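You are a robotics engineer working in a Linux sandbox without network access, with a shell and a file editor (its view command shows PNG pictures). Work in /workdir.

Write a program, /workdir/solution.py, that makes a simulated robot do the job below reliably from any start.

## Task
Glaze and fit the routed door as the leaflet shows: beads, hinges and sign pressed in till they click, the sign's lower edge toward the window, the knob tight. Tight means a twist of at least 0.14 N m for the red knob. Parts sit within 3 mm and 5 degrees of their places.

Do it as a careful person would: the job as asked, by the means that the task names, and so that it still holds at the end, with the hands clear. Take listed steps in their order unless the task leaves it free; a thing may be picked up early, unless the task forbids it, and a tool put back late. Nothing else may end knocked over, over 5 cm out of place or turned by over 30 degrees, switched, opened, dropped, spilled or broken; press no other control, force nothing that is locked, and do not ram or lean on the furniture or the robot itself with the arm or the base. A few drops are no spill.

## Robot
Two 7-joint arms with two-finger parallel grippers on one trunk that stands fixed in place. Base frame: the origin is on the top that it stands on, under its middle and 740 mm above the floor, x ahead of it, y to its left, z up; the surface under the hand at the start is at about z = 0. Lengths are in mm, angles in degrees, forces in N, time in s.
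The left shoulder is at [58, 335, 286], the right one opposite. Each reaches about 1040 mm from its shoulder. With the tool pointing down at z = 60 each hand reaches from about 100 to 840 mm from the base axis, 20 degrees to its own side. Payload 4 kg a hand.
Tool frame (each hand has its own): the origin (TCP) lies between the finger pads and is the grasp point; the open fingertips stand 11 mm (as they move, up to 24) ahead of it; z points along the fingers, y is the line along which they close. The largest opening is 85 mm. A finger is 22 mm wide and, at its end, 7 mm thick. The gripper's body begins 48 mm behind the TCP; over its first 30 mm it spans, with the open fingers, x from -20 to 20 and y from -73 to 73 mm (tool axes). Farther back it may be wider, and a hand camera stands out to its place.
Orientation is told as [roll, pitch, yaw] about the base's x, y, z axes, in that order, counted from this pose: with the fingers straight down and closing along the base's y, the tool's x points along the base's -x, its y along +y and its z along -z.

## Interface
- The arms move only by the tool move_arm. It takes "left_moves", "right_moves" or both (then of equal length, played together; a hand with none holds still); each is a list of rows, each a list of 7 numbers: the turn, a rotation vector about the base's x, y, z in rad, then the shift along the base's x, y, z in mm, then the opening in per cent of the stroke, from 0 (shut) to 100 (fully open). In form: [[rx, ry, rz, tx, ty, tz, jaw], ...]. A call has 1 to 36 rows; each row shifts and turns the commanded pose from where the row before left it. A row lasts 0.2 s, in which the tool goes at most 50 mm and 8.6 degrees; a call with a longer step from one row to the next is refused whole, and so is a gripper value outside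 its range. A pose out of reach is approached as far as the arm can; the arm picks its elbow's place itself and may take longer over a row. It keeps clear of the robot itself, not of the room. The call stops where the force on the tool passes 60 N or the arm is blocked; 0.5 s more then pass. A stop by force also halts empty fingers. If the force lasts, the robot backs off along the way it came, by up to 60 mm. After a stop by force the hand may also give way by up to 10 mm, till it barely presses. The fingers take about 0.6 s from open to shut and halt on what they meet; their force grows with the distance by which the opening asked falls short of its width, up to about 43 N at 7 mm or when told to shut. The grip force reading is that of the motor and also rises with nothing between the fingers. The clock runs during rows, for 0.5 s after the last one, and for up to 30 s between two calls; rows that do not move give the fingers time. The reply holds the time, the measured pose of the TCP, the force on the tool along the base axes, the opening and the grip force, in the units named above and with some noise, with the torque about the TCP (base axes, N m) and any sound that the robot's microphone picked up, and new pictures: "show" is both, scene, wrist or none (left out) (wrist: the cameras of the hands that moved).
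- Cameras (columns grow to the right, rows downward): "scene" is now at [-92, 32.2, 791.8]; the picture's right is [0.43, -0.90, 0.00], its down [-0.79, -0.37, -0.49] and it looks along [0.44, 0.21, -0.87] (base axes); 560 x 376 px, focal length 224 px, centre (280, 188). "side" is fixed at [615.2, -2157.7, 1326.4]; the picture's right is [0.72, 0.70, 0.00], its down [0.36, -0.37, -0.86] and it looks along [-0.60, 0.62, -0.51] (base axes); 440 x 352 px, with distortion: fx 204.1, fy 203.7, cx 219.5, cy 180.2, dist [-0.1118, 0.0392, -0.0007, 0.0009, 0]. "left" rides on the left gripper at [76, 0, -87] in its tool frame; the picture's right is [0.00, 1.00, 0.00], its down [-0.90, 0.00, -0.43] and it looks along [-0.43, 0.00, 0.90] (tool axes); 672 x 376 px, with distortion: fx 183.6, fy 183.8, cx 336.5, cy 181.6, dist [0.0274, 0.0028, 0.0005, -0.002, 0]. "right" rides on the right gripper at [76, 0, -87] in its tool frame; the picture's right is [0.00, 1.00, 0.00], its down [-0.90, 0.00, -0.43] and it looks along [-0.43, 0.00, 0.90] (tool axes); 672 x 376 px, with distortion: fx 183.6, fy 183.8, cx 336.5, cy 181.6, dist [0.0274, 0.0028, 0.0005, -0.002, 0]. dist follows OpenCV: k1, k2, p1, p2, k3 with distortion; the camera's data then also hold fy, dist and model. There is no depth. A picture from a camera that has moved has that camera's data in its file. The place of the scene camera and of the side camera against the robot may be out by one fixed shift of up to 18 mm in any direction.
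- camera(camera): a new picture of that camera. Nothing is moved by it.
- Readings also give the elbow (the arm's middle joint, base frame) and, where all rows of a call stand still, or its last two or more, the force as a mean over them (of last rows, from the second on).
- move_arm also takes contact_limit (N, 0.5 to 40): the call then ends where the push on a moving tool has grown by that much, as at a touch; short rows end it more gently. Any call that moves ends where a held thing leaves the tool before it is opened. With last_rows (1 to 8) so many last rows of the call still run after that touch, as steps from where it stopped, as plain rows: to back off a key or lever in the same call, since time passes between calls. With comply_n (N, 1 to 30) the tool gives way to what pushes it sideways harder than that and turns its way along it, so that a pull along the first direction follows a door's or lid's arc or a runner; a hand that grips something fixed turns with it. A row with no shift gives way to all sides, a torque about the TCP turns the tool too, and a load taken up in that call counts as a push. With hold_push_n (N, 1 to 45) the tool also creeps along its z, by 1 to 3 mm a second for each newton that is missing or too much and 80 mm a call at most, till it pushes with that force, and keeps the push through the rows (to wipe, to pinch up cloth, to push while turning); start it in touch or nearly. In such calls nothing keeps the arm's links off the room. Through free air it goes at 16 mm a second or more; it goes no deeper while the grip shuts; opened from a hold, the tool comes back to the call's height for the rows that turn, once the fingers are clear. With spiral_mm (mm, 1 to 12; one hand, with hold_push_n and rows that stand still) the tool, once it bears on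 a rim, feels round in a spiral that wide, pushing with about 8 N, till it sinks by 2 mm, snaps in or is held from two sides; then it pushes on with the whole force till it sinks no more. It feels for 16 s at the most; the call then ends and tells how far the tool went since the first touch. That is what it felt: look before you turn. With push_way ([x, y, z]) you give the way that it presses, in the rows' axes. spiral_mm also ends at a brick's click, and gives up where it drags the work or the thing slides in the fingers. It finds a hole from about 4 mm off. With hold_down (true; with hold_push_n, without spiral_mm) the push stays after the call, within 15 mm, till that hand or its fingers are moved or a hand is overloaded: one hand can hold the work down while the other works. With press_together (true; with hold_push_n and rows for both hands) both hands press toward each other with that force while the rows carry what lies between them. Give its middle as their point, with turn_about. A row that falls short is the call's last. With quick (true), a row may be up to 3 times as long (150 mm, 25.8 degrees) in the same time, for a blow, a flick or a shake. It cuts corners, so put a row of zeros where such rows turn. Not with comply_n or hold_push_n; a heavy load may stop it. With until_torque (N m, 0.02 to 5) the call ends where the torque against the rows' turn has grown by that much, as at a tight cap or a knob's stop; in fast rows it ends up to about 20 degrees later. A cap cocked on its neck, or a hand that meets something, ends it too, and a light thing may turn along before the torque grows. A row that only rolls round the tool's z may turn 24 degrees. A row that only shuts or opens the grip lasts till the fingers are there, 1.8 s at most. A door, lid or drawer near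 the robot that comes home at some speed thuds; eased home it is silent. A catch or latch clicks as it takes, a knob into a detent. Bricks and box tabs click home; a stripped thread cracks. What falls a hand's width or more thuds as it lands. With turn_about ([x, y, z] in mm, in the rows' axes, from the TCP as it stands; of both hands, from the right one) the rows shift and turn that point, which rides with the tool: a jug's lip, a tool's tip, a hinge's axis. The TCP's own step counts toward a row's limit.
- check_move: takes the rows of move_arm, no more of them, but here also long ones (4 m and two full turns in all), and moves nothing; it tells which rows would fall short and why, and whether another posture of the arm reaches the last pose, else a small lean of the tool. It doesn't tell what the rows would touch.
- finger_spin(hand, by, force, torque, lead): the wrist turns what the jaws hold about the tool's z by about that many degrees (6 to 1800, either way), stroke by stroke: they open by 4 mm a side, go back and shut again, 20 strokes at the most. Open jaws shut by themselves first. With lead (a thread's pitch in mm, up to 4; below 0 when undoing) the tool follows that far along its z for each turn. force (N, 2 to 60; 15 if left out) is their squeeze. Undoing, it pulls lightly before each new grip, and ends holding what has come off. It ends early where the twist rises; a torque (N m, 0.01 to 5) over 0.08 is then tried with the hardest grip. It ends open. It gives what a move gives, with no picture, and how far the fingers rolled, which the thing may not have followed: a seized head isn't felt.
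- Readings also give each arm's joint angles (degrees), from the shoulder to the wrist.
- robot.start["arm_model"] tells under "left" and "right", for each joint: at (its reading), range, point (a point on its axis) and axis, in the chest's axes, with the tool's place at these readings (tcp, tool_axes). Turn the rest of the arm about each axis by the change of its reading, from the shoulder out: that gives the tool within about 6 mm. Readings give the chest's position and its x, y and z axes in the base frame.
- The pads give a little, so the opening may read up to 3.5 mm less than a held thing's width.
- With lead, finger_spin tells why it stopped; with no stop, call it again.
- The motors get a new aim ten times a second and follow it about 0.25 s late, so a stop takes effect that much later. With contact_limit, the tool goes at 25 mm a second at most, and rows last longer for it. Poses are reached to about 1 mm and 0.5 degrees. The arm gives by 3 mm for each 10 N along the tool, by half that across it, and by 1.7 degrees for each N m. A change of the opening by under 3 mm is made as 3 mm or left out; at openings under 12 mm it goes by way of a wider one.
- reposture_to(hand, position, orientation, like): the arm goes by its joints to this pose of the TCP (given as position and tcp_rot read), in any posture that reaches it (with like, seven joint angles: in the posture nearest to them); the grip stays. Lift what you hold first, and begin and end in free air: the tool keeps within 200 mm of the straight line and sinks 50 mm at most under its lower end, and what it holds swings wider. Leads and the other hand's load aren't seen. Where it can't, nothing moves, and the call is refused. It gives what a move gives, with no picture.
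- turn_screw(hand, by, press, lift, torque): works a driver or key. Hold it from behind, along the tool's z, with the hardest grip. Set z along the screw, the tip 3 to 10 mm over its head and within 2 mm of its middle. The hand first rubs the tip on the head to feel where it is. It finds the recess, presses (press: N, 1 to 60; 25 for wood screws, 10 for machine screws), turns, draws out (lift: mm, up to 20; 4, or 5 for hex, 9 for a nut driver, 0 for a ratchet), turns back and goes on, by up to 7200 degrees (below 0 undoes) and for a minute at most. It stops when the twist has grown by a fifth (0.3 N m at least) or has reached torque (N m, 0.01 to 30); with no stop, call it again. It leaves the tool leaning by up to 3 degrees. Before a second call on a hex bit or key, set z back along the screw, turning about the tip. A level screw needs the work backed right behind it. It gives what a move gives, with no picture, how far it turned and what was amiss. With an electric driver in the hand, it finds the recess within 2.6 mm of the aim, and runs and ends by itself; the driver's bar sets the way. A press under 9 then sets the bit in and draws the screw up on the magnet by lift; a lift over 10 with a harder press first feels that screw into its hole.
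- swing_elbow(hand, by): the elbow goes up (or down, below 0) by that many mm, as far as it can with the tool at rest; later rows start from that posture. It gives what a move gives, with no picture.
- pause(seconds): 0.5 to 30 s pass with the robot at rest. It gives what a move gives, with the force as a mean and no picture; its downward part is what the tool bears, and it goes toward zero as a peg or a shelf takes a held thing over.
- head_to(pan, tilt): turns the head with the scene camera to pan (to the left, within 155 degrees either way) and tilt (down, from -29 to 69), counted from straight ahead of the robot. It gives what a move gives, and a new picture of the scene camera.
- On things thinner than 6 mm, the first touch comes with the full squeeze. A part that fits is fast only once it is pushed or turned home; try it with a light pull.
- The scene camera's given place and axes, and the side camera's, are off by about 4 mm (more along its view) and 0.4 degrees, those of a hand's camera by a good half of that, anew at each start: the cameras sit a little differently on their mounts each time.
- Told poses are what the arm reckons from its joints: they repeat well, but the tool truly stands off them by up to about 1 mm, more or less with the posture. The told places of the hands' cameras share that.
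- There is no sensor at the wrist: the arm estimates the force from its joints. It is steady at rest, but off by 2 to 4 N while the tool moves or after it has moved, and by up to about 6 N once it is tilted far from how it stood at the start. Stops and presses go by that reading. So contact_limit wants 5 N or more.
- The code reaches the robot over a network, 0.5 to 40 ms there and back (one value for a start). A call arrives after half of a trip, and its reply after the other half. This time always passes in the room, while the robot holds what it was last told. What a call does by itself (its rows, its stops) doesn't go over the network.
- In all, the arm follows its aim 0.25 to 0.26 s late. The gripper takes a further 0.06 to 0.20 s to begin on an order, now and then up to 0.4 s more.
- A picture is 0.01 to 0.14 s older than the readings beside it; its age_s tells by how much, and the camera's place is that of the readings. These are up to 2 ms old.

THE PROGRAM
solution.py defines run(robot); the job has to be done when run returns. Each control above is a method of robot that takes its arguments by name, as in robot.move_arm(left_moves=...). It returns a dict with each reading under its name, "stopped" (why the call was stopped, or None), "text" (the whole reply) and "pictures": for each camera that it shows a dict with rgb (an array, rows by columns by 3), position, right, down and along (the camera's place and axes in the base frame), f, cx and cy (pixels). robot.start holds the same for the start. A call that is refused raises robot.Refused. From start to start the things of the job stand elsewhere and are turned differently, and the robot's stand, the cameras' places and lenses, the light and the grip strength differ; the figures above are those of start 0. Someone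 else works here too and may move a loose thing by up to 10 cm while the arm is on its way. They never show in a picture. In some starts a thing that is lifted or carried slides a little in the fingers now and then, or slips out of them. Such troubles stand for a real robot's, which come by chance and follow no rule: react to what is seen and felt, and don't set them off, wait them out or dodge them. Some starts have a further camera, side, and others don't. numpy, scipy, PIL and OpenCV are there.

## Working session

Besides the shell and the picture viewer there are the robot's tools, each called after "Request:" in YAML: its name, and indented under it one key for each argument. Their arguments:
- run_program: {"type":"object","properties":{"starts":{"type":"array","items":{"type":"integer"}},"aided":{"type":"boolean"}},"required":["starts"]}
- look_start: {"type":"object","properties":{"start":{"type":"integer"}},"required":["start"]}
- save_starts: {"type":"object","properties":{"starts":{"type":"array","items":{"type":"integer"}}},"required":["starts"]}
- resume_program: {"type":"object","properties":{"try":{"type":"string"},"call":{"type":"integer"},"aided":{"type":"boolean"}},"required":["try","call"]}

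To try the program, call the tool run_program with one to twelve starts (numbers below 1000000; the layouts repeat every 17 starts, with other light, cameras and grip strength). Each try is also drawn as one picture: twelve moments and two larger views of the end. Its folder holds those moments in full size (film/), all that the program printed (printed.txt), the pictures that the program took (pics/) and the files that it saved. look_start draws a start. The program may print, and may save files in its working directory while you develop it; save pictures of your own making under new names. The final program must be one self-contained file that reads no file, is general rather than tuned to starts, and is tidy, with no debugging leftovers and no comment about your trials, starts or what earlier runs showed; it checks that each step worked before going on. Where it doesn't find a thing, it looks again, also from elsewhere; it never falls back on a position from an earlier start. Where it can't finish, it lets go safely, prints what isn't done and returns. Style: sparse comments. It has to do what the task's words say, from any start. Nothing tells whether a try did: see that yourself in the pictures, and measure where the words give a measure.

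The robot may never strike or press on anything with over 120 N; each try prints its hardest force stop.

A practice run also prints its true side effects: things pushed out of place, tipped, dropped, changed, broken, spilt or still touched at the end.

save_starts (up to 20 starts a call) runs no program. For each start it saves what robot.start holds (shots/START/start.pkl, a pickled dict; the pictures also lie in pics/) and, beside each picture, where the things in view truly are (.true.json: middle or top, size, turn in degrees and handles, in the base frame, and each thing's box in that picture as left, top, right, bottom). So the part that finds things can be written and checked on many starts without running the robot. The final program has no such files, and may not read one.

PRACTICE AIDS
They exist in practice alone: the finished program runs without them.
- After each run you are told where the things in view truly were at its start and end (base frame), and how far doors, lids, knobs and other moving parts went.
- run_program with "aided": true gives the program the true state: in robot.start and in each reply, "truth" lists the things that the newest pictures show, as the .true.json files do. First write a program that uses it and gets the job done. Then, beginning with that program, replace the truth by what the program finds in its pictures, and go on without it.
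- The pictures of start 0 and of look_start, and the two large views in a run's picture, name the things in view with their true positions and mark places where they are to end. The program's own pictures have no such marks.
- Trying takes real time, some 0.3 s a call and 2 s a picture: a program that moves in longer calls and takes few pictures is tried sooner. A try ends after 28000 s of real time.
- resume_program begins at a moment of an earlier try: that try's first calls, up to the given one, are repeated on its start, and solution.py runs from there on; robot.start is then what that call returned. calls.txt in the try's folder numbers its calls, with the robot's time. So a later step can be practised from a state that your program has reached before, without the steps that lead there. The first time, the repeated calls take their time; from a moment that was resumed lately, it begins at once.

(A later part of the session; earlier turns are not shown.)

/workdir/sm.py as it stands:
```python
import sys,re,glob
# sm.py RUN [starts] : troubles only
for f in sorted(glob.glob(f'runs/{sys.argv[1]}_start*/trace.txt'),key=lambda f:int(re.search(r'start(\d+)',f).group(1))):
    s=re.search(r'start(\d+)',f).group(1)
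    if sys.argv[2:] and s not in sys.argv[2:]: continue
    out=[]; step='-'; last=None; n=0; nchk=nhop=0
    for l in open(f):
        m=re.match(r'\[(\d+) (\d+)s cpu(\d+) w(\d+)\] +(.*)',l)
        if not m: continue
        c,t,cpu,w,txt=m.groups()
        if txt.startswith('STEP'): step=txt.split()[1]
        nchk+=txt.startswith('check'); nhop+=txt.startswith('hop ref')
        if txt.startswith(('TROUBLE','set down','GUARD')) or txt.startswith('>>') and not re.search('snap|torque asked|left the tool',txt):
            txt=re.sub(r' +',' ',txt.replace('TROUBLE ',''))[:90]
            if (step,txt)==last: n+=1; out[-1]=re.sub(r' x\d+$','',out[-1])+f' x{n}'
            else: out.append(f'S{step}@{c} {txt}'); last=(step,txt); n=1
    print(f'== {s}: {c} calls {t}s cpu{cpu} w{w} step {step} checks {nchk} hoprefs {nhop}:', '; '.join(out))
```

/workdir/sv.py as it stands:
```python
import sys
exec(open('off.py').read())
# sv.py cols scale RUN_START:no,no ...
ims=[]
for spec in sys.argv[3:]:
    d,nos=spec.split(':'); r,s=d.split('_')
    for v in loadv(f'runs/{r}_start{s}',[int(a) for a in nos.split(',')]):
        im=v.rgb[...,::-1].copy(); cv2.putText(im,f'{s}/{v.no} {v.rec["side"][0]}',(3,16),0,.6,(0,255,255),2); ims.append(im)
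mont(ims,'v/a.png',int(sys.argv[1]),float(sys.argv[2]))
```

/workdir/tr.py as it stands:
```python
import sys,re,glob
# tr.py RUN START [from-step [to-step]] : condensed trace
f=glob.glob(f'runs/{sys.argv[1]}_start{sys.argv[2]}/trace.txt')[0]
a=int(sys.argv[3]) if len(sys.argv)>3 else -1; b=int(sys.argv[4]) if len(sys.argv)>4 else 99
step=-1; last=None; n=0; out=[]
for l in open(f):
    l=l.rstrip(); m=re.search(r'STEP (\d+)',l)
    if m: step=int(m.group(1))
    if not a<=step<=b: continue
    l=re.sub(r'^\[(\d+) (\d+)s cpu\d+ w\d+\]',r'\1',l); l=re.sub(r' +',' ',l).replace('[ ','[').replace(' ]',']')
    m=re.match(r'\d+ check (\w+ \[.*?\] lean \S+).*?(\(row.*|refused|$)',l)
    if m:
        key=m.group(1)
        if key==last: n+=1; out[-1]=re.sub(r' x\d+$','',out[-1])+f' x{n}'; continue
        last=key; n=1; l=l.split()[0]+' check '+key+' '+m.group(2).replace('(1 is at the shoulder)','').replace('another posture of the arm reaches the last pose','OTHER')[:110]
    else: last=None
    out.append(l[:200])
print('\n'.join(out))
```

Request:
run_program:
  starts: [31,52,48,30,33,38,41,43,61,66,57,56]

```text
start 31: the program ran to its end; ended at 1174 s after 621 calls; force stops 0; side effects: none; picture: runs/034_start31/film.png
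truly, at the start (base frame, mm): window pane middle [512.0, 569.0, 21.0], turned 177.0 degrees; long glazing bead middle [295.0, 131.0, 6.0], turned -177.0 degrees; long glazing bead middle [340.0, 45.0, 6.0], turned -177.0 degrees; short glazing bead middle [397.0, -33.0, 6.0], turned -113.0 degrees; short glazing bead middle [165.0, -82.0, 6.0], turned 114.0 degrees; first aid sign middle [78.0, 114.0, 6.0], turned 135.0 degrees; knock-in hinge middle [181.0, 402.0, 13.0], turned -86.0 degrees; knock-in hinge middle [307.0, 827.0, 13.0], turned 81.0 degrees; red knob middle [238.0, -18.0, 16.0], turned -86.0 degrees; end board middle [360.0, -166.0, 46.0], turned -90.0 degrees; routed door frame middle [350.0, 310.0, 21.0], turned -90.0 degrees; end board middle [360.0, -210.0, 46.0], turned -90.0 degrees; leaflet middle [603.0, 225.0, 133.0], turned -87.0 degrees; pane rest middle [447.0, 551.0, 7.0], turned -2.0 degrees; grooved shelf middle [360.0, -254.0, 42.0], turned -90.0 degrees; board stand middle [360.0, -276.0, 15.0], turned -90.0 degrees
truly, at the end (base frame, mm): window pane middle [350.0, 310.0, 21.0], turned -91.0 degrees; long glazing bead middle [402.0, 309.0, 25.0], turned 90.0 degrees; long glazing bead middle [298.0, 310.0, 25.0], turned 90.0 degrees; short glazing bead middle [351.0, 399.0, 25.0], turned -90.0 degrees; short glazing bead middle [349.0, 221.0, 25.0], turned 90.0 degrees; first aid sign middle [351.0, 433.0, 27.0], turned -90.0 degrees; knock-in hinge middle [437.0, 394.0, 31.0], turned -90.0 degrees; knock-in hinge middle [436.0, 224.0, 31.0], turned -91.0 degrees; red knob middle [270.0, 310.0, 40.0], turned 28.0 degrees; guard rail middle [200.0, -675.0, 6.0], turned 0.0 degrees; guard rail middle [245.0, -580.0, 6.0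], turned 0.0 degrees; hinge block middle [390.0, 700.0, 8.0], turned -90.0 degrees; guard rail middle [200.0, -485.0, 6.0], turned 0.0 degrees; pane rest middle [447.0, 551.0, 7.0], turned -2.0 degrees; door rest middle [360.0, -845.0, 9.0], turned 0.0 degrees; plain side middle [360.0, -386.0, 41.0], turned 180.0 degrees

start 52: the program ran to its end; ended at 1496 s after 869 calls; force stops 0; side effects: none; picture: runs/034_start52/film.png
truly, at the start (base frame, mm): window pane middle [115.0, 583.0, 22.0], turned 6.0 degrees; long glazing bead middle [246.0, 120.0, 9.0], turned 2.0 degrees; long glazing bead middle [289.0, 61.0, 9.0], turned -2.0 degrees; short glazing bead middle [470.0, 0.0, 6.0], turned -171.0 degrees; short glazing bead middle [245.0, -38.0, 6.0], turned -59.0 degrees; first aid sign middle [112.0, 52.0, 6.0], turned -109.0 degrees; knock-in hinge middle [298.0, 547.0, 13.0], turned -106.0 degrees; knock-in hinge middle [376.0, 580.0, 13.0], turned 125.0 degrees; red knob middle [375.0, -137.0, 16.0], turned 95.0 degrees; leaflet middle [529.0, -580.0, 133.0], turned -90.0 degrees; leaflet middle [501.0, 288.0, 133.0], turned -90.0 degrees; hinge side middle [260.0, -335.0, 47.0], turned 180.0 degrees; grooved shelf middle [260.0, -298.0, 42.0], turned -90.0 degrees; plain side middle [260.0, -386.0, 41.0], turned 180.0 degrees; grooved shelf middle [260.0, -254.0, 42.0], turned -90.0 degrees; end board middle [260.0, -210.0, 46.0], turned -90.0 degrees
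truly, at the end (base frame, mm): window pane middle [225.0, 191.0, 28.0], turned -120.0 degrees; long glazing bead middle [270.0, 165.0, 28.0], turned -119.0 degrees; long glazing bead middle [179.0, 216.0, 37.0], turned -120.0 degrees; short glazing bead middle [181.0, 113.0, 33.0], turned 61.0 degrees; short glazing bead middle [269.0, 268.0, 33.0], turned -119.0 degrees; first aid sign middle [285.0, 298.0, 35.0], turned -120.0 degrees; knock-in hinge middle [383.0, 175.0, 19.0], turned -119.0 degrees; knock-in hinge middle [258.0, 74.0, 32.0], turned -120.0 degrees; red knob middle [157.0, 229.0, 59.0], turned -34.0 degrees; hinge block middle [290.0, 700.0, 8.0], turned -90.0 degrees; guard rail middle [145.0, -580.0, 6.0], turned 0.0 degrees; pane rest middle [138.0, 574.0, 7.0], turned 0.0 degrees; guard rail middle [100.0, -675.0, 6.0], turned 0.0 degrees; door rest middle [260.0, -845.0, 9.0], turned 0.0 degrees; leaflet middle [529.0, -580.0, 133.0], turned -90.0 degrees; guard rail middle [100.0, -485.0, 6.0], turned 0.0 degrees
Stopped: the knob slipped out of the right hand. Not done: knob.

start 48: the program ran to its end; ended at 1172 s after 630 calls; force stops 0; side effects: none; picture: runs/034_start48/film.png
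truly, at the start (base frame, mm): window pane middle [512.0, 569.0, 21.0], turned 177.0 degrees; long glazing bead middle [295.0, 131.0, 6.0], turned -177.0 degrees; long glazing bead middle [340.0, 45.0, 6.0], turned -177.0 degrees; short glazing bead middle [397.0, -33.0, 6.0], turned -113.0 degrees; short glazing bead middle [165.0, -82.0, 6.0], turned 114.0 degrees; knock-in hinge middle [181.0, 402.0, 13.0], turned -86.0 degrees; knock-in hinge middle [307.0, 827.0, 13.0], turned 81.0 degrees; red knob middle [238.0, -18.0, 16.0], turned -86.0 degrees; end board middle [360.0, -166.0, 46.0], turned -90.0 degrees; routed door frame middle [350.0, 310.0, 21.0], turned -90.0 degrees; pane rest middle [447.0, 551.0, 7.0], turned -2.0 degrees; end board middle [360.0, -210.0, 46.0], turned -90.0 degrees; leaflet middle [603.0, 225.0, 133.0], turned -87.0 degrees; grooved shelf middle [360.0, -254.0, 42.0], turned -90.0 degrees; hinge block middle [390.0, 700.0, 8.0], turned -90.0 degrees; grooved shelf middle [360.0, -298.0, 42.0], turned -90.0 degrees
truly, at the end (base frame, mm): window pane middle [351.0, 309.0, 21.0], turned 90.0 degrees; long glazing bead middle [402.0, 309.0, 25.0], turned 90.0 degrees; long glazing bead middle [298.0, 310.0, 25.0], turned 90.0 degrees; short glazing bead middle [349.0, 220.0, 25.0], turned 90.0 degrees; short glazing bead middle [351.0, 399.0, 25.0], turned -90.0 degrees; first aid sign middle [351.0, 433.0, 27.0], turned -90.0 degrees; knock-in hinge middle [437.0, 394.0, 31.0], turned -91.0 degrees; knock-in hinge middle [436.0, 224.0, 31.0], turned -90.0 degrees; red knob middle [270.0, 310.0, 40.0], turned 147.0 degrees; guard rail middle [200.0, -675.0, 6.0], turned 0.0 degrees; guard rail middle [245.0, -580.0, 6.0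], turned 0.0 degrees; hinge block middle [390.0, 700.0, 8.0], turned -90.0 degrees; guard rail middle [200.0, -485.0, 6.0], turned 0.0 degrees; pane rest middle [447.0, 551.0, 7.0], turned -2.0 degrees; door rest middle [360.0, -845.0, 9.0], turned 0.0 degrees; plain side middle [360.0, -386.0, 41.0], turned 180.0 degrees

start 30: the program ran to its end; ended at 972 s after 511 calls; force stops 0; side effects: none; picture: runs/034_start30/film.png
truly, at the start (base frame, mm): window pane middle [301.0, 582.0, 22.0], turned 0.0 degrees; long glazing bead middle [342.0, 105.0, 9.0], turned 9.0 degrees; long glazing bead middle [454.0, 37.0, 6.0], turned 13.0 degrees; short glazing bead middle [528.0, -31.0, 6.0], turned -88.0 degrees; short glazing bead middle [364.0, -65.0, 6.0], turned 86.0 degrees; first aid sign middle [159.0, 41.0, 6.0], turned -57.0 degrees; knock-in hinge middle [240.0, 685.0, 13.0], turned -120.0 degrees; knock-in hinge middle [567.0, 689.0, 13.0], turned -152.0 degrees; red knob middle [305.0, 15.0, 16.0], turned -166.0 degrees; end board middle [360.0, -166.0, 46.0], turned -90.0 degrees; hinge block middle [390.0, 700.0, 8.0], turned -90.0 degrees; routed door frame middle [350.0, 310.0, 21.0], turned -90.0 degrees; end board middle [360.0, -210.0, 46.0], turned -90.0 degrees; pane rest middle [301.0, 582.0, 7.0], turned 0.0 degrees; grooved shelf middle [360.0, -254.0, 42.0], turned -90.0 degrees; leaflet middle [600.0, 362.0, 133.0], turned -82.0 degrees
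truly, at the end (base frame, mm): window pane middle [350.0, 309.0, 21.0], turned -90.0 degrees; long glazing bead middle [402.0, 309.0, 25.0], turned 90.0 degrees; long glazing bead middle [298.0, 310.0, 25.0], turned 90.0 degrees; short glazing bead middle [351.0, 399.0, 25.0], turned -90.0 degrees; short glazing bead middle [349.0, 220.0, 25.0], turned -90.0 degrees; first aid sign middle [351.0, 432.0, 27.0], turned -90.0 degrees; knock-in hinge middle [437.0, 394.0, 31.0], turned -90.0 degrees; knock-in hinge middle [436.0, 224.0, 31.0], turned -91.0 degrees; red knob middle [270.0, 310.0, 40.0], turned 118.0 degrees; guard rail middle [200.0, -675.0, 6.0], turned 0.0 degrees; guard rail middle [245.0, -580.0, 6.0], turned 0.0 degrees; pane rest middle [301.0, 582.0, 7.0], turned 0.0 degrees; hinge block middle [390.0, 700.0, 8.0], turned -90.0 degrees; guard rail middle [200.0, -485.0, 6.0], turned 0.0 degrees; door rest middle [360.0, -845.0, 9.0], turned 0.0 degrees; plain side middle [360.0, -386.0, 41.0], turned 180.0 degrees

start 33: the program ran to its end; ended at 1113 s after 582 calls; force stops 0; side effects: none; picture: runs/034_start33/film.png
truly, at the start (base frame, mm): window pane middle [210.0, 442.0, 22.0], turned -90.0 degrees; long glazing bead middle [175.0, -109.0, 6.0], turned 76.0 degrees; long glazing bead middle [373.0, -103.0, 6.0], turned -175.0 degrees; short glazing bead middle [377.0, -214.0, 6.0], turned 69.0 degrees; short glazing bead middle [285.0, -199.0, 6.0], turned 164.0 degrees; knock-in hinge middle [508.0, 573.0, 13.0], turned 49.0 degrees; knock-in hinge middle [413.0, 592.0, 13.0], turned 106.0 degrees; red knob middle [549.0, -244.0, 16.0], turned -67.0 degrees; leaflet middle [560.0, 155.0, 133.0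], turned -85.0 degrees; routed door frame middle [300.0, 160.0, 21.0], turned -90.0 degrees; hinge block middle [268.0, 545.0, 8.0], turned -91.0 degrees; end board middle [310.0, -316.0, 46.0], turned -90.0 degrees; pane rest middle [230.0, 420.0, 7.0], turned -1.0 degrees; end board middle [310.0, -360.0, 46.0], turned -90.0 degrees; grooved shelf middle [310.0, -404.0, 42.0], turned -90.0 degrees
truly, at the end (base frame, mm): window pane middle [300.0, 161.0, 21.0], turned -90.0 degrees; long glazing bead middle [352.0, 160.0, 25.0], turned 90.0 degrees; long glazing bead middle [248.0, 161.0, 25.0], turned 90.0 degrees; short glazing bead middle [299.0, 71.0, 25.0], turned -90.0 degrees; short glazing bead middle [301.0, 249.0, 25.0], turned -90.0 degrees; first aid sign middle [301.0, 283.0, 27.0], turned -90.0 degrees; knock-in hinge middle [386.0, 75.0, 31.0], turned -90.0 degrees; knock-in hinge middle [387.0, 245.0, 31.0], turned -91.0 degrees; pane rest middle [230.0, 420.0, 7.0], turned -1.0 degrees; plain side middle [310.0, -536.0, 41.0], turned 180.0 degrees; hinge side middle [310.0, -485.0, 47.0], turned 180.0 degrees; guard rail middle [150.0, -635.0, 6.0], turned 0.0 degrees; guard rail middle [195.0, -730.0, 6.0], turned 0.0 degrees; grooved shelf middle [310.0, -448.0, 42.0], turned -90.0 degrees; grooved shelf middle [310.0, -404.0, 42.0], turned -90.0 degrees; guard rail middle [150.0, -825.0, 6.0], turned 0.0 degrees

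start 38: the program ran to its end; ended at 1005 s after 532 calls; force stops 0; side effects: none; picture: runs/034_start38/film.png
truly, at the start (base frame, mm): window pane middle [284.0, 412.0, 22.0], turned -11.0 degrees; long glazing bead middle [303.0, -60.0, 9.0], turned -1.0 degrees; long glazing bead middle [307.0, -111.0, 9.0], turned -1.0 degrees; short glazing bead middle [309.0, -220.0, 6.0], turned -129.0 degrees; knock-in hinge middle [554.0, 431.0, 13.0], turned -104.0 degrees; knock-in hinge middle [537.0, 572.0, 13.0], turned 65.0 degrees; leaflet middle [564.0, 61.0, 133.0], turned -87.0 degrees; hinge block middle [340.0, 550.0, 8.0], turned -90.0 degrees; pane rest middle [284.0, 412.0, 7.0], turned -11.0 degrees; routed door frame middle [300.0, 160.0, 21.0], turned -90.0 degrees; end board middle [310.0, -316.0, 46.0], turned -90.0 degrees; end board middle [310.0, -360.0, 46.0], turned -90.0 degrees
truly, at the end (base frame, mm): window pane middle [299.0, 162.0, 21.0], turned -90.0 degrees; long glazing bead middle [352.0, 161.0, 25.0], turned 90.0 degrees; long glazing bead middle [247.0, 161.0, 25.0], turned 90.0 degrees; short glazing bead middle [300.0, 250.0, 25.0], turned 90.0 degrees; short glazing bead middle [299.0, 71.0, 25.0], turned 90.0 degrees; first aid sign middle [300.0, 284.0, 27.0], turned -90.0 degrees; knock-in hinge middle [386.0, 75.0, 31.0], turned -90.0 degrees; knock-in hinge middle [386.0, 246.0, 31.0], turned -90.0 degrees; hinge block middle [340.0, 550.0, 8.0], turned -90.0 degrees; pane rest middle [284.0, 412.0, 7.0], turned -11.0 degrees; plain side middle [310.0, -536.0, 41.0], turned 180.0 degrees; hinge side middle [310.0, -485.0, 47.0], turned 180.0 degrees; guard rail middle [150.0, -635.0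, 6.0], turned 0.0 degrees; guard rail middle [195.0, -730.0, 6.0], turned 0.0 degrees; grooved shelf middle [310.0, -448.0, 42.0], turned -90.0 degrees; guard rail middle [150.0, -825.0, 6.0], turned 0.0 degrees

start 41: the program ran to its end; ended at 1226 s after 680 calls; force stops 0; side effects: none; picture: runs/034_start41/film.png
truly, at the start (base frame, mm): window pane middle [231.0, 429.0, 17.0], turned 4.0 degrees; long glazing bead middle [236.0, -53.0, 6.0], turned -9.0 degrees; long glazing bead middle [463.0, -97.0, 6.0], turned 177.0 degrees; short glazing bead middle [477.0, -247.0, 6.0], turned 114.0 degrees; short glazing bead middle [168.0, -233.0, 6.0], turned -126.0 degrees; first aid sign middle [322.0, -188.0, 6.0], turned -32.0 degrees; knock-in hinge middle [571.0, 506.0, 13.0], turned 111.0 degrees; red knob middle [95.0, -155.0, 16.0], turned 129.0 degrees; leaflet middle [537.0, 195.0, 133.0], turned -90.0 degrees; pane rest middle [352.0, 426.0, 7.0], turned 7.0 degrees; end board middle [310.0, -316.0, 46.0], turned -90.0 degrees; routed door frame middle [300.0, 160.0, 21.0], turned -90.0 degrees; end board middle [310.0, -360.0, 46.0], turned -90.0 degrees; hinge block middle [254.0, 564.0, 8.0], turned -90.0 degrees; grooved shelf middle [310.0, -404.0, 42.0], turned -90.0 degrees
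truly, at the end (base frame, mm): window pane middle [300.0, 159.0, 21.0], turned -90.0 degrees; long glazing bead middle [352.0, 159.0, 25.0], turned -90.0 degrees; long glazing bead middle [247.0, 160.0, 25.0], turned 90.0 degrees; short glazing bead middle [299.0, 70.0, 25.0], turned -90.0 degrees; short glazing bead middle [300.0, 248.0, 25.0], turned -90.0 degrees; first aid sign middle [300.0, 282.0, 27.0], turned -90.0 degrees; knock-in hinge middle [387.0, 244.0, 31.0], turned -90.0 degrees; knock-in hinge middle [386.0, 74.0, 31.0], turned -91.0 degrees; red knob middle [220.0, 160.0, 40.0], turned -29.0 degrees; hinge block middle [255.0, 564.0, 8.0], turned -90.0 degrees; plain side middle [310.0, -536.0, 41.0], turned 180.0 degrees; pane rest middle [352.0, 426.0, 7.0], turned 7.0 degrees; hinge side middle [310.0, -485.0, 47.0], turned 180.0 degrees; guard rail middle [150.0, -635.0, 6.0], turned 0.0 degrees; guard rail middle [195.0, -730.0, 6.0], turned 0.0 degrees; grooved shelf middle [310.0, -448.0, 42.0], turned -90.0 degrees

start 43: the program ran to its end; ended at 982 s after 536 calls; force stops 0; side effects: none; picture: runs/034_start43/film.png
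truly, at the start (base frame, mm): window pane middle [277.0, 408.0, 22.0], turned -170.0 degrees; long glazing bead middle [307.0, -44.0, 9.0], turned -5.0 degrees; long glazing bead middle [330.0, -100.0, 9.0], turned 0.0 degrees; short glazing bead middle [341.0, -182.0, 6.0], turned -137.0 degrees; short glazing bead middle [160.0, -125.0, 6.0], turned 68.0 degrees; first aid sign middle [67.0, -108.0, 6.0], turned -11.0 degrees; knock-in hinge middle [154.0, 597.0, 13.0], turned -130.0 degrees; knock-in hinge middle [456.0, 569.0, 13.0], turned -164.0 degrees; red knob middle [423.0, -145.0, 16.0], turned 139.0 degrees; leaflet middle [555.0, 111.0, 133.0], turned -87.0 degrees; routed door frame middle [300.0, 160.0, 21.0], turned -90.0 degrees; hinge block middle [340.0, 550.0, 8.0], turned -90.0 degrees; pane rest middle [301.0, 433.0, 7.0], turned 21.0 degrees; end board middle [310.0, -316.0, 46.0], turned -90.0 degrees; end board middle [310.0, -360.0, 46.0], turned -90.0 degrees
truly, at the end (base frame, mm): window pane middle [300.0, 160.0, 21.0], turned 90.0 degrees; long glazing bead middle [352.0, 159.0, 25.0], turned -90.0 degrees; long glazing bead middle [248.0, 159.0, 25.0], turned 90.0 degrees; short glazing bead middle [301.0, 248.0, 25.0], turned -90.0 degrees; short glazing bead middle [300.0, 70.0, 25.0], turned 90.0 degrees; first aid sign middle [301.0, 282.0, 27.0], turned -90.0 degrees; knock-in hinge middle [386.0, 74.0, 31.0], turned -90.0 degrees; knock-in hinge middle [387.0, 244.0, 31.0], turned -90.0 degrees; red knob middle [220.0, 159.0, 40.0], turned 27.0 degrees; hinge block middle [340.0, 550.0, 8.0], turned -90.0 degrees; pane rest middle [301.0, 433.0, 7.0], turned 21.0 degrees; plain side middle [310.0, -536.0, 41.0], turned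 180.0 degrees; hinge side middle [310.0, -485.0, 47.0], turned 180.0 degrees; guard rail middle [150.0, -635.0, 6.0], turned 0.0 degrees; guard rail middle [195.0, -730.0, 6.0], turned 0.0 degrees; grooved shelf middle [310.0, -448.0, 42.0], turned -90.0 degrees

start 61: the program ran to its end; ended at 1057 s after 576 calls; force stops 0; side effects: none; picture: runs/034_start61/film.png
truly, at the start (base frame, mm): window pane middle [343.0, 481.0, 22.0], turned -2.0 degrees; long glazing bead middle [286.0, 29.0, 6.0], turned -176.0 degrees; long glazing bead middle [177.0, 287.0, 6.0], turned 80.0 degrees; short glazing bead middle [475.0, -188.0, 6.0], turned 82.0 degrees; short glazing bead middle [421.0, -64.0, 6.0], turned -41.0 degrees; first aid sign middle [275.0, -65.0, 6.0], turned -150.0 degrees; knock-in hinge middle [339.0, 594.0, 13.0], turned 11.0 degrees; knock-in hinge middle [536.0, 638.0, 19.0], turned 94.0 degrees; red knob middle [168.0, -143.0, 16.0], turned 33.0 degrees; routed door frame middle [350.0, 210.0, 21.0], turned -90.0 degrees; pane rest middle [343.0, 481.0, 7.0], turned -2.0 degrees; end board middle [360.0, -266.0, 46.0], turned -90.0 degrees; hinge block middle [455.0, 635.0, 8.0], turned -79.0 degrees; end board middle [360.0, -310.0, 46.0], turned -90.0 degrees; leaflet middle [616.0, 256.0, 133.0], turned -86.0 degrees; grooved shelf middle [360.0, -354.0, 42.0], turned -90.0 degrees
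truly, at the end (base frame, mm): window pane middle [350.0, 209.0, 21.0], turned 90.0 degrees; long glazing bead middle [401.0, 209.0, 25.0], turned 90.0 degrees; long glazing bead middle [297.0, 209.0, 25.0], turned -90.0 degrees; short glazing bead middle [349.0, 298.0, 25.0], turned -90.0 degrees; short glazing bead middle [349.0, 120.0, 25.0], turned -90.0 degrees; first aid sign middle [349.0, 332.0, 27.0], turned -90.0 degrees; knock-in hinge middle [436.0, 294.0, 31.0], turned -90.0 degrees; knock-in hinge middle [436.0, 124.0, 31.0], turned -90.0 degrees; red knob middle [269.0, 209.0, 40.0], turned 54.0 degrees; guard rail middle [245.0, -680.0, 6.0], turned 0.0 degrees; guard rail middle [200.0, -585.0, 6.0], turned 0.0 degrees; plain side middle [360.0, -486.0, 41.0], turned 180.0 degrees; guard rail middle [200.0, -775.0, 6.0], turned 0.0 degrees; hinge side middle [360.0, -435.0, 47.0], turned 180.0 degrees; pane rest middle [343.0, 481.0, 7.0], turned -2.0 degrees; hinge block middle [455.0, 635.0, 8.0], turned -79.0 degrees

start 66: the program ran to its end; ended at 1148 s after 657 calls; force stops 0; side effects: none; picture: runs/034_start66/film.png
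truly, at the start (base frame, mm): window pane middle [712.0, 298.0, 16.0], turned 33.0 degrees; long glazing bead middle [146.0, 14.0, 9.0], turned -34.0 degrees; long glazing bead middle [165.0, 318.0, 6.0], turned 51.0 degrees; short glazing bead middle [306.0, -206.0, 6.0], turned 68.0 degrees; knock-in hinge middle [482.0, 585.0, 13.0], turned -15.0 degrees; knock-in hinge middle [671.0, 539.0, 13.0], turned 42.0 degrees; red knob middle [243.0, -151.0, 16.0], turned -19.0 degrees; leaflet middle [492.0, 9.0, 133.0], turned -135.0 degrees; pane rest middle [516.0, 368.0, 7.0], turned -45.0 degrees; hinge block middle [643.0, 405.0, 8.0], turned -129.0 degrees; routed door frame middle [325.0, 184.0, 21.0], turned -135.0 degrees
truly, at the end (base frame, mm): window pane middle [325.0, 183.0, 21.0], turned -135.0 degrees; long glazing bead middle [288.0, 220.0, 25.0], turned -135.0 degrees; long glazing bead middle [362.0, 146.0, 25.0], turned 45.0 degrees; short glazing bead middle [262.0, 120.0, 25.0], turned -135.0 degrees; short glazing bead middle [388.0, 246.0, 25.0], turned -135.0 degrees; first aid sign middle [412.0, 270.0, 27.0], turned -135.0 degrees; knock-in hinge middle [446.0, 182.0, 31.0], turned -135.0 degrees; knock-in hinge middle [326.0, 62.0, 31.0], turned -135.0 degrees; red knob middle [269.0, 240.0, 40.0], turned 69.0 degrees; leaflet middle [492.0, 9.0, 133.0], turned -135.0 degrees; end board middle [-4.0, -160.0, 46.0], turned -135.0 degrees; routed door frame middle [325.0, 183.0, 21.0], turned -135.0 degrees; end board middle [-35.0, -191.0, 46.0], turned -135.0 degrees; grooved shelf middle [-66.0, -222.0, 42.0], turned -135.0 degrees; board stand middle [-82.0, -238.0, 15.0], turned -135.0 degrees

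start 57: the program ran to its end; ended at 947 s after 491 calls; force stops 0; side effects: none; picture: runs/034_start57/film.png
truly, at the start (base frame, mm): window pane middle [193.0, 440.0, 18.0], turned 177.0 degrees; long glazing bead middle [371.0, 20.0, 9.0], turned -1.0 degrees; long glazing bead middle [360.0, -34.0, 9.0], turned -8.0 degrees; short glazing bead middle [377.0, -126.0, 6.0], turned -158.0 degrees; short glazing bead middle [599.0, -99.0, 6.0], turned -102.0 degrees; first aid sign middle [191.0, 0.0, 6.0], turned -46.0 degrees; knock-in hinge middle [423.0, 427.0, 13.0], turned 177.0 degrees; knock-in hinge middle [502.0, 472.0, 13.0], turned 127.0 degrees; red knob middle [281.0, -163.0, 16.0], turned -101.0 degrees; hinge block middle [390.0, 600.0, 8.0], turned -90.0 degrees; leaflet middle [613.0, 161.0, 133.0], turned -93.0 degrees; routed door frame middle [350.0, 210.0, 21.0], turned -90.0 degrees; pane rest middle [284.0, 473.0, 7.0], turned 5.0 degrees; end board middle [360.0, -266.0, 46.0], turned -90.0 degrees; end board middle [360.0, -310.0, 46.0], turned -90.0 degrees
truly, at the end (base frame, mm): window pane middle [349.0, 209.0, 21.0], turned 90.0 degrees; long glazing bead middle [401.0, 209.0, 25.0], turned 90.0 degrees; long glazing bead middle [297.0, 209.0, 25.0], turned -90.0 degrees; short glazing bead middle [349.0, 120.0, 25.0], turned -90.0 degrees; short glazing bead middle [349.0, 298.0, 25.0], turned -90.0 degrees; first aid sign middle [349.0, 332.0, 27.0], turned -90.0 degrees; knock-in hinge middle [436.0, 294.0, 31.0], turned -90.0 degrees; knock-in hinge middle [436.0, 124.0, 31.0], turned -90.0 degrees; red knob middle [269.0, 209.0, 40.0], turned -152.0 degrees; guard rail middle [245.0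, -680.0, 6.0], turned 0.0 degrees; guard rail middle [200.0, -585.0, 6.0], turned 0.0 degrees; plain side middle [360.0, -486.0, 41.0], turned 180.0 degrees; guard rail middle [200.0, -775.0, 6.0], turned 0.0 degrees; hinge block middle [390.0, 600.0, 8.0], turned -90.0 degrees; pane rest middle [285.0, 473.0, 7.0], turned 5.0 degrees; hinge side middle [360.0, -435.0, 47.0], turned 180.0 degrees

start 56: the program ran to its end; ended at 998 s after 539 calls; force stops 0; side effects: none; picture: runs/034_start56/film.png
truly, at the start (base frame, mm): window pane middle [250.0, 552.0, 21.0], turned -172.0 degrees; long glazing bead middle [178.0, 350.0, 6.0], turned -97.0 degrees; long glazing bead middle [124.0, 86.0, 6.0], turned -79.0 degrees; short glazing bead middle [308.0, 14.0, 6.0], turned -6.0 degrees; short glazing bead middle [419.0, -56.0, 6.0], turned 83.0 degrees; first aid sign middle [423.0, 73.0, 6.0], turned 112.0 degrees; knock-in hinge middle [214.0, 736.0, 13.0], turned 154.0 degrees; knock-in hinge middle [487.0, 592.0, 13.0], turned 88.0 degrees; red knob middle [230.0, -18.0, 16.0], turned 158.0 degrees; hinge block middle [390.0, 700.0, 8.0], turned -90.0 degrees; end board middle [360.0, -166.0, 46.0], turned -90.0 degrees; pane rest middle [316.0, 576.0, 7.0], turned 6.0 degrees; end board middle [360.0, -210.0, 46.0], turned -90.0 degrees; grooved shelf middle [360.0, -254.0, 42.0], turned -90.0 degrees; routed door frame middle [350.0, 310.0, 21.0], turned -90.0 degrees; board stand middle [360.0, -276.0, 15.0], turned -90.0 degrees
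truly, at the end (base frame, mm): window pane middle [350.0, 310.0, 21.0], turned 90.0 degrees; long glazing bead middle [402.0, 310.0, 25.0], turned -90.0 degrees; long glazing bead middle [297.0, 310.0, 25.0], turned 90.0 degrees; short glazing bead middle [350.0, 399.0, 25.0], turned -90.0 degrees; short glazing bead middle [349.0, 221.0, 25.0], turned -90.0 degrees; first aid sign middle [350.0, 433.0, 27.0], turned -90.0 degrees; knock-in hinge middle [436.0, 225.0, 31.0], turned -90.0 degrees; red knob middle [270.0, 310.0, 40.0], turned 56.0 degrees; guard rail middle [200.0, -675.0, 6.0], turned 0.0 degrees; guard rail middle [245.0, -580.0, 6.0], turned 0.0 degrees; pane rest middle [316.0, 576.0, 7.0], turned 6.0 degrees; hinge block middle [390.0, 700.0, 8.0], turned -90.0 degrees; guard rail middle [200.0, -485.0, 6.0], turned 0.0 degrees; door rest middle [360.0, -845.0, 9.0], turned 0.0 degrees; plain side middle [360.0, -386.0, 41.0], turned 180.0 degrees; hinge side middle [360.0, -335.0, 47.0], turned 180.0 degrees
```

```bash
cd /workdir; cp -r src old/src_034; python3 sm.py 034 2>&1 | cut -c1-420; python3 tr.py 034 52 8 | grep -v swivel | cut -c1-200 | head -70
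```

```text
== 30: 511 calls 972s cpu63 w17 step 8 checks 0 hoprefs 0: S0@76 >> the left tool went since the first touch: [-2.1, -1.0, -1.1]; S5@321 the sign has moved
== 31: 621 calls 1174s cpu110 w21 step 8 checks 0 hoprefs 0: S1@105 the long bead could not be reached; S5@423 >> the left tool went since the first touch: [-4.2, 2.5, -2.7]; S7@496 set down; S8@566 >> the right tool went since the first touch: [-1.1, -2.8, -4.9]
== 33: 582 calls 1113s cpu57 w21 step 8 checks 0 hoprefs 0: S5@421 >> the right tool went since the first touch: [-0.6, 1.7, -0.2]; S8@527 >> the right tool went since the first touch: [-3.2, -0.2, -5.9]
== 38: 532 calls 1005s cpu51 w18 step 8 checks 0 hoprefs 0: S0@75 >> the left tool went since the first touch: [0.3, 2.1, -1.0]; S5@357 >> the right tool went since the first touch: [-0.8, 1.2, -0.2]; S7@420 set down
== 41: 680 calls 1226s cpu89 w22 step 8 checks 1 hoprefs 0: S7@453 the hinge slipped out of the left hand; S7@496 set down; S7@530 the hinge has moved; S7@552 set down; S7@585 >> the right tool went since the first touch: [1.9, 0.5, -8.9]
== 43: 536 calls 982s cpu55 w17 step 8 checks 0 hoprefs 0: S5@303 the sign has moved; S5@338 set down
== 48: 630 calls 1172s cpu112 w23 step 8 checks 0 hoprefs 0: S1@101 the long bead could not be reached; S5@430 >> the left tool went since the first touch: [-3.2, 3.2, -2.5]; S6@475 >> the left tool went since the first touch: [-4.1, 0.8, -8.5]; S7@504 set down
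== 52: 869 calls 1496s cpu115 w28 step 8 checks 0 hoprefs 0: S5@330 set down; S7@400 set down; S8@482 >> stopped: the arm has no room for the strokes; S8@484 the knob could not be tightened; S8@525 the right hand fell short by 1 mm and 43 degrees; S8@607 the right hand fell short by 2 mm and 42 degrees; S8@690 set down; S8@693 the knob slipped out of the right hand; S8@747 the right hand fell short by 9 mm and 1 degr
== 56: 539 calls 998s cpu60 w17 step 8 checks 0 hoprefs 0: 
== 57: 491 calls 947s cpu74 w17 step 8 checks 0 hoprefs 0: S3@176 the short bead could not be reached; S6@375 >> the left tool went since the first touch: [-1.2, 0.1, -7.7]; S7@401 >> the left tool went since the first touch: [-2.8, 0.4, -8.7]
== 61: 576 calls 1057s cpu67 w19 step 8 checks 0 hoprefs 0: S4@310 the short bead slipped out of the left hand; S7@455 set down
== 66: 656 calls 1148s cpu77 w22 step 8 checks 0 hoprefs 1: S1@126 a finger met something beside the long bead; S5@429 the sign slipped out of the right hand x2; S7@521 the hinge could not be reached; S7@539 set down
438 STEP 8 knob
448 found knob [375.23 -138.3 0.] [0. 0. 157.72] like 0.96 [65, 66, 67]
448 pick right cost 2.10 lean 0.00 offset 0 fits True 46
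452 pregrasp 68 [0.43 -0.3 -0.02 0. -0.01 -0.37] like 0.97 0.98
455 shut 31.30 off [-0.38 0.47 0.41]
459 in hand 69 [-0. 0. -0.89] like 0.84 0.86
459 door [0.25 -0.35 0.05] 0.05
460 at [-0.32 -1.16 -5.82 0. 0. -0.05] stopped in row 9 (right hand): the force
460 end [-0.86 0.84 5.82 0. 0. 0.05]
466 spin 45 [0.03 -0.33 -0.43 0.19 0.08 44.95] -106.80
468 spin 45 [-0.43 -0.01 0.47 0. 0. 45.25] -107.30
470 spin 45 [-0.01 -0.64 -0.63 -0.23 0.02 44.85] -107.30
472 spin 45 [-0.66 -0.45 0.17 0.13 0.26 36.95] -100.40
474 spin 45 [-0.59 -0.24 0.37 0.36 -0.07 45.15] -107.50
476 spin 45 [-0.13 -0.56 -0.23 -0.17 0.15 44.85] -107.70
478 spin 45 [-0.44 -0.52 -0.73 0.23 -0.02 45.15] -107.90
480 spin 45 [0.05 -0.43 -0.53 0.04 -0.09 45.15] -108.00
482 >> stopped: the arm has no room for the strokes
482 spin 45 the arm has no room for the strokes [-0.55 -1.04 -0.33 -0.2 0.1 -0.15] -67.90
484 TROUBLE the knob could not be tightened
488 joints right [241. -643. 300.] [-8. 12. 64. 101. -11. 74. -45.]
508 found knob [170.93 308.61 29.31] [-0.05 -1.6 4.38] like 0.83 [70, 71, 72]
522 spin 45 [-0.15 -0.46 -0.33 0.19 0.08 44.85] -108.20
524 spin 45 [-1.23 -0.05 -0.23 0.09 0.04 45.25] -115.50
525 TROUBLE the right hand fell short by 1 mm and 43 degrees
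529 joints right [241. -643. 301.] [-10. 12. 62. 100. -11. 74. -106.]
590 found knob [170.99 309.83 29.01] [2.8 -0.29 5.4] like 0.81 [80, 81, 82]
604 spin 45 [-0.02 -0.04 0.27 0. 0. 45.15] -112.40
606 spin 45 [-0.8 -1.39 -0.73 0.09 0.04 45.15] -112.40
607 TROUBLE the right hand fell short by 2 mm and 42 degrees
675 found knob [179.41 307.74 33.12] [-29.91 -7.31 128.35] like 0.81 [90, 91, 92]
675 pick right cost 55.64 lean 18.07 offset 0 fits False 46
687 pregrasp 93 [0.04 0.41 -0.13 0.06 0.1 0.42] like 0.74 0.74
690 shut 33.10 off [-0.36 0.65 -0.04]
690 set down
693 >> stopped (right hand): the held thing left the tool; the commanded pose is now the measured one
693 TROUBLE the knob slipped out of the right hand
729 found knob [154.17 286.49 41.15] [0.83 1.8 41.59] like 0.84 [97, 98, 99]
729 pick right cost 7.53 lean 11.47 offset 0 fits True 46
741 pregrasp 100 [0.92 0.02 -0.16 0.05 -0. 0.23] like 0.84 0.83
744 shut 31.70 off [-0.88 0.62 -0.19]
747 TROUBLE the right hand fell short by 9 mm and 1 degrees
753 TROUBLE the right hand fell short by 8 mm and 2 degrees
755 TROUBLE the right hand was stopped: stopped in row 6 (right hand): the arm was blocked; the commanded pose is now the measured one
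760 in hand 101 [-0. 0. -5.83] like 0.52 0.67
760 door [-1.34 1.41 0.04] inf
761 at [-4.21 -0.17 -27.23 0.13 -0.1 0.15] stopped in row 4 (right hand): the force
762 >> the right tool went since the first touch: [1.0, -5.8, -6.9]
762 at [0.93 1.99 -20.83 3.91 -0.92 -3.16] stopped in row 3 (right hand): it sank a
762 at [0.93 1.99 -20.83 3.91 -0.92 -3.16] stopped in row 3 (right hand): it sank a
765 in hand 102 [-0. 0. -0.24] like 0.67 0.67
765 door [-0.56 0. 0.8] inf
766 at [-3.85 0.42 -21.91 -0.29 0.1 0.05] stopped in row 3 (right hand): the force
767 >> the right tool went since the first touch: [9.7, -6.4, 0.1]
767 at [6.13 -5.25 -23.98 0.1 0. 0.54]
767 at [6.13 -5.25 -23.98 0.1 0. 0.54]
769 in hand 103 [-0. 0. -0.99] like 0.66 0.68
769 door [0.03 -0. 0.84] inf
770 at [-2.64 0.53 -20.7 0.81 0.1 0.05] stopped in row 4 (right hand): the force
771 >> the right tool went since the first touch: [0.8, 0.3, -0.1]
771 at [-2.72 -0.24 -20.39 1.41 -0.28 1.73]
771 at [-2.72 -0.24 -20.39 1.41 -0.28 1.73]
773 in hand 104 [-0. 0. -1.24] like 0.66 0.67
773 door [0.11 -0. 0.45] inf
774 at [-3.29 1.67 -21.91 0.01 0.1 -0.54] stopped in row 3 (right hand): the force
775 >> the right tool went since the first touch: [-3.6, 2.2, -1.8]
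775 at [-6.88 2.78 -19.96 1.18 0.32 3.89]
775 at [-6.88 2.78 -19.96 1.18 0.32 3.89]
778 in hand 105 [-0. 0. -0.95] like 0.65 0.66
778 door [-0.5 -3.67 -0.65] inf
```

```bash
cd /workdir && grep -a "^\[4[5-9][0-9]\|^\[5[0-2][0-9]" runs/034_start52/trace.txt | grep -a "swivel\|joints\|check\|hop" | cut -c1-200; grep -a "spin" runs/028_start18/trace.txt | cut -c1-120 | sed -n '1,3p;$p'; ls runs/034_start52/film | head -20; grep -c . runs/034_start52/calls.txt; python3 sv.py 3 .66 034_52:69,70,71,72,90,91
```

```text
[488 810s cpu66 w14]    joints right [ 241. -643.  300.] [ -8.  12.  64. 101. -11.  74. -45.]
[529 881s cpu70 w15]    joints right [ 241. -643.  301.] [ -10.   12.   62.  100.  -11.   74. -106.]
[571 881s cpu79 w21] spin 80.00  [-0.56 -0.16  0.97  0.56 -0.18 55.17] -97.30
[573 887s cpu79 w21] spin 30.00 the arm has no room for the strokes [ 0.46  0.08  0.17  0.08  0.12 21.27] -66.70
[575 891s cpu79 w21] spin 0.00 the wrist has no room to roll [-0.22 -0.54 -0.23 -0.1   0.2   0.07] -47.90
[1077 2203s cpu98 w50] spin 2.00 the twist at the wrist rose to the torque asked for [-0.06 -0.22 -0.53  0.3   0.01  3.0
00_0s.png
01_53s.png
02_90s.png
03_148s.png
04_233s.png
05_359s.png
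06_497s.png
07_687s.png
08_846s.png
09_1042s.png
10_1224s.png
11_1496s.png
869
```

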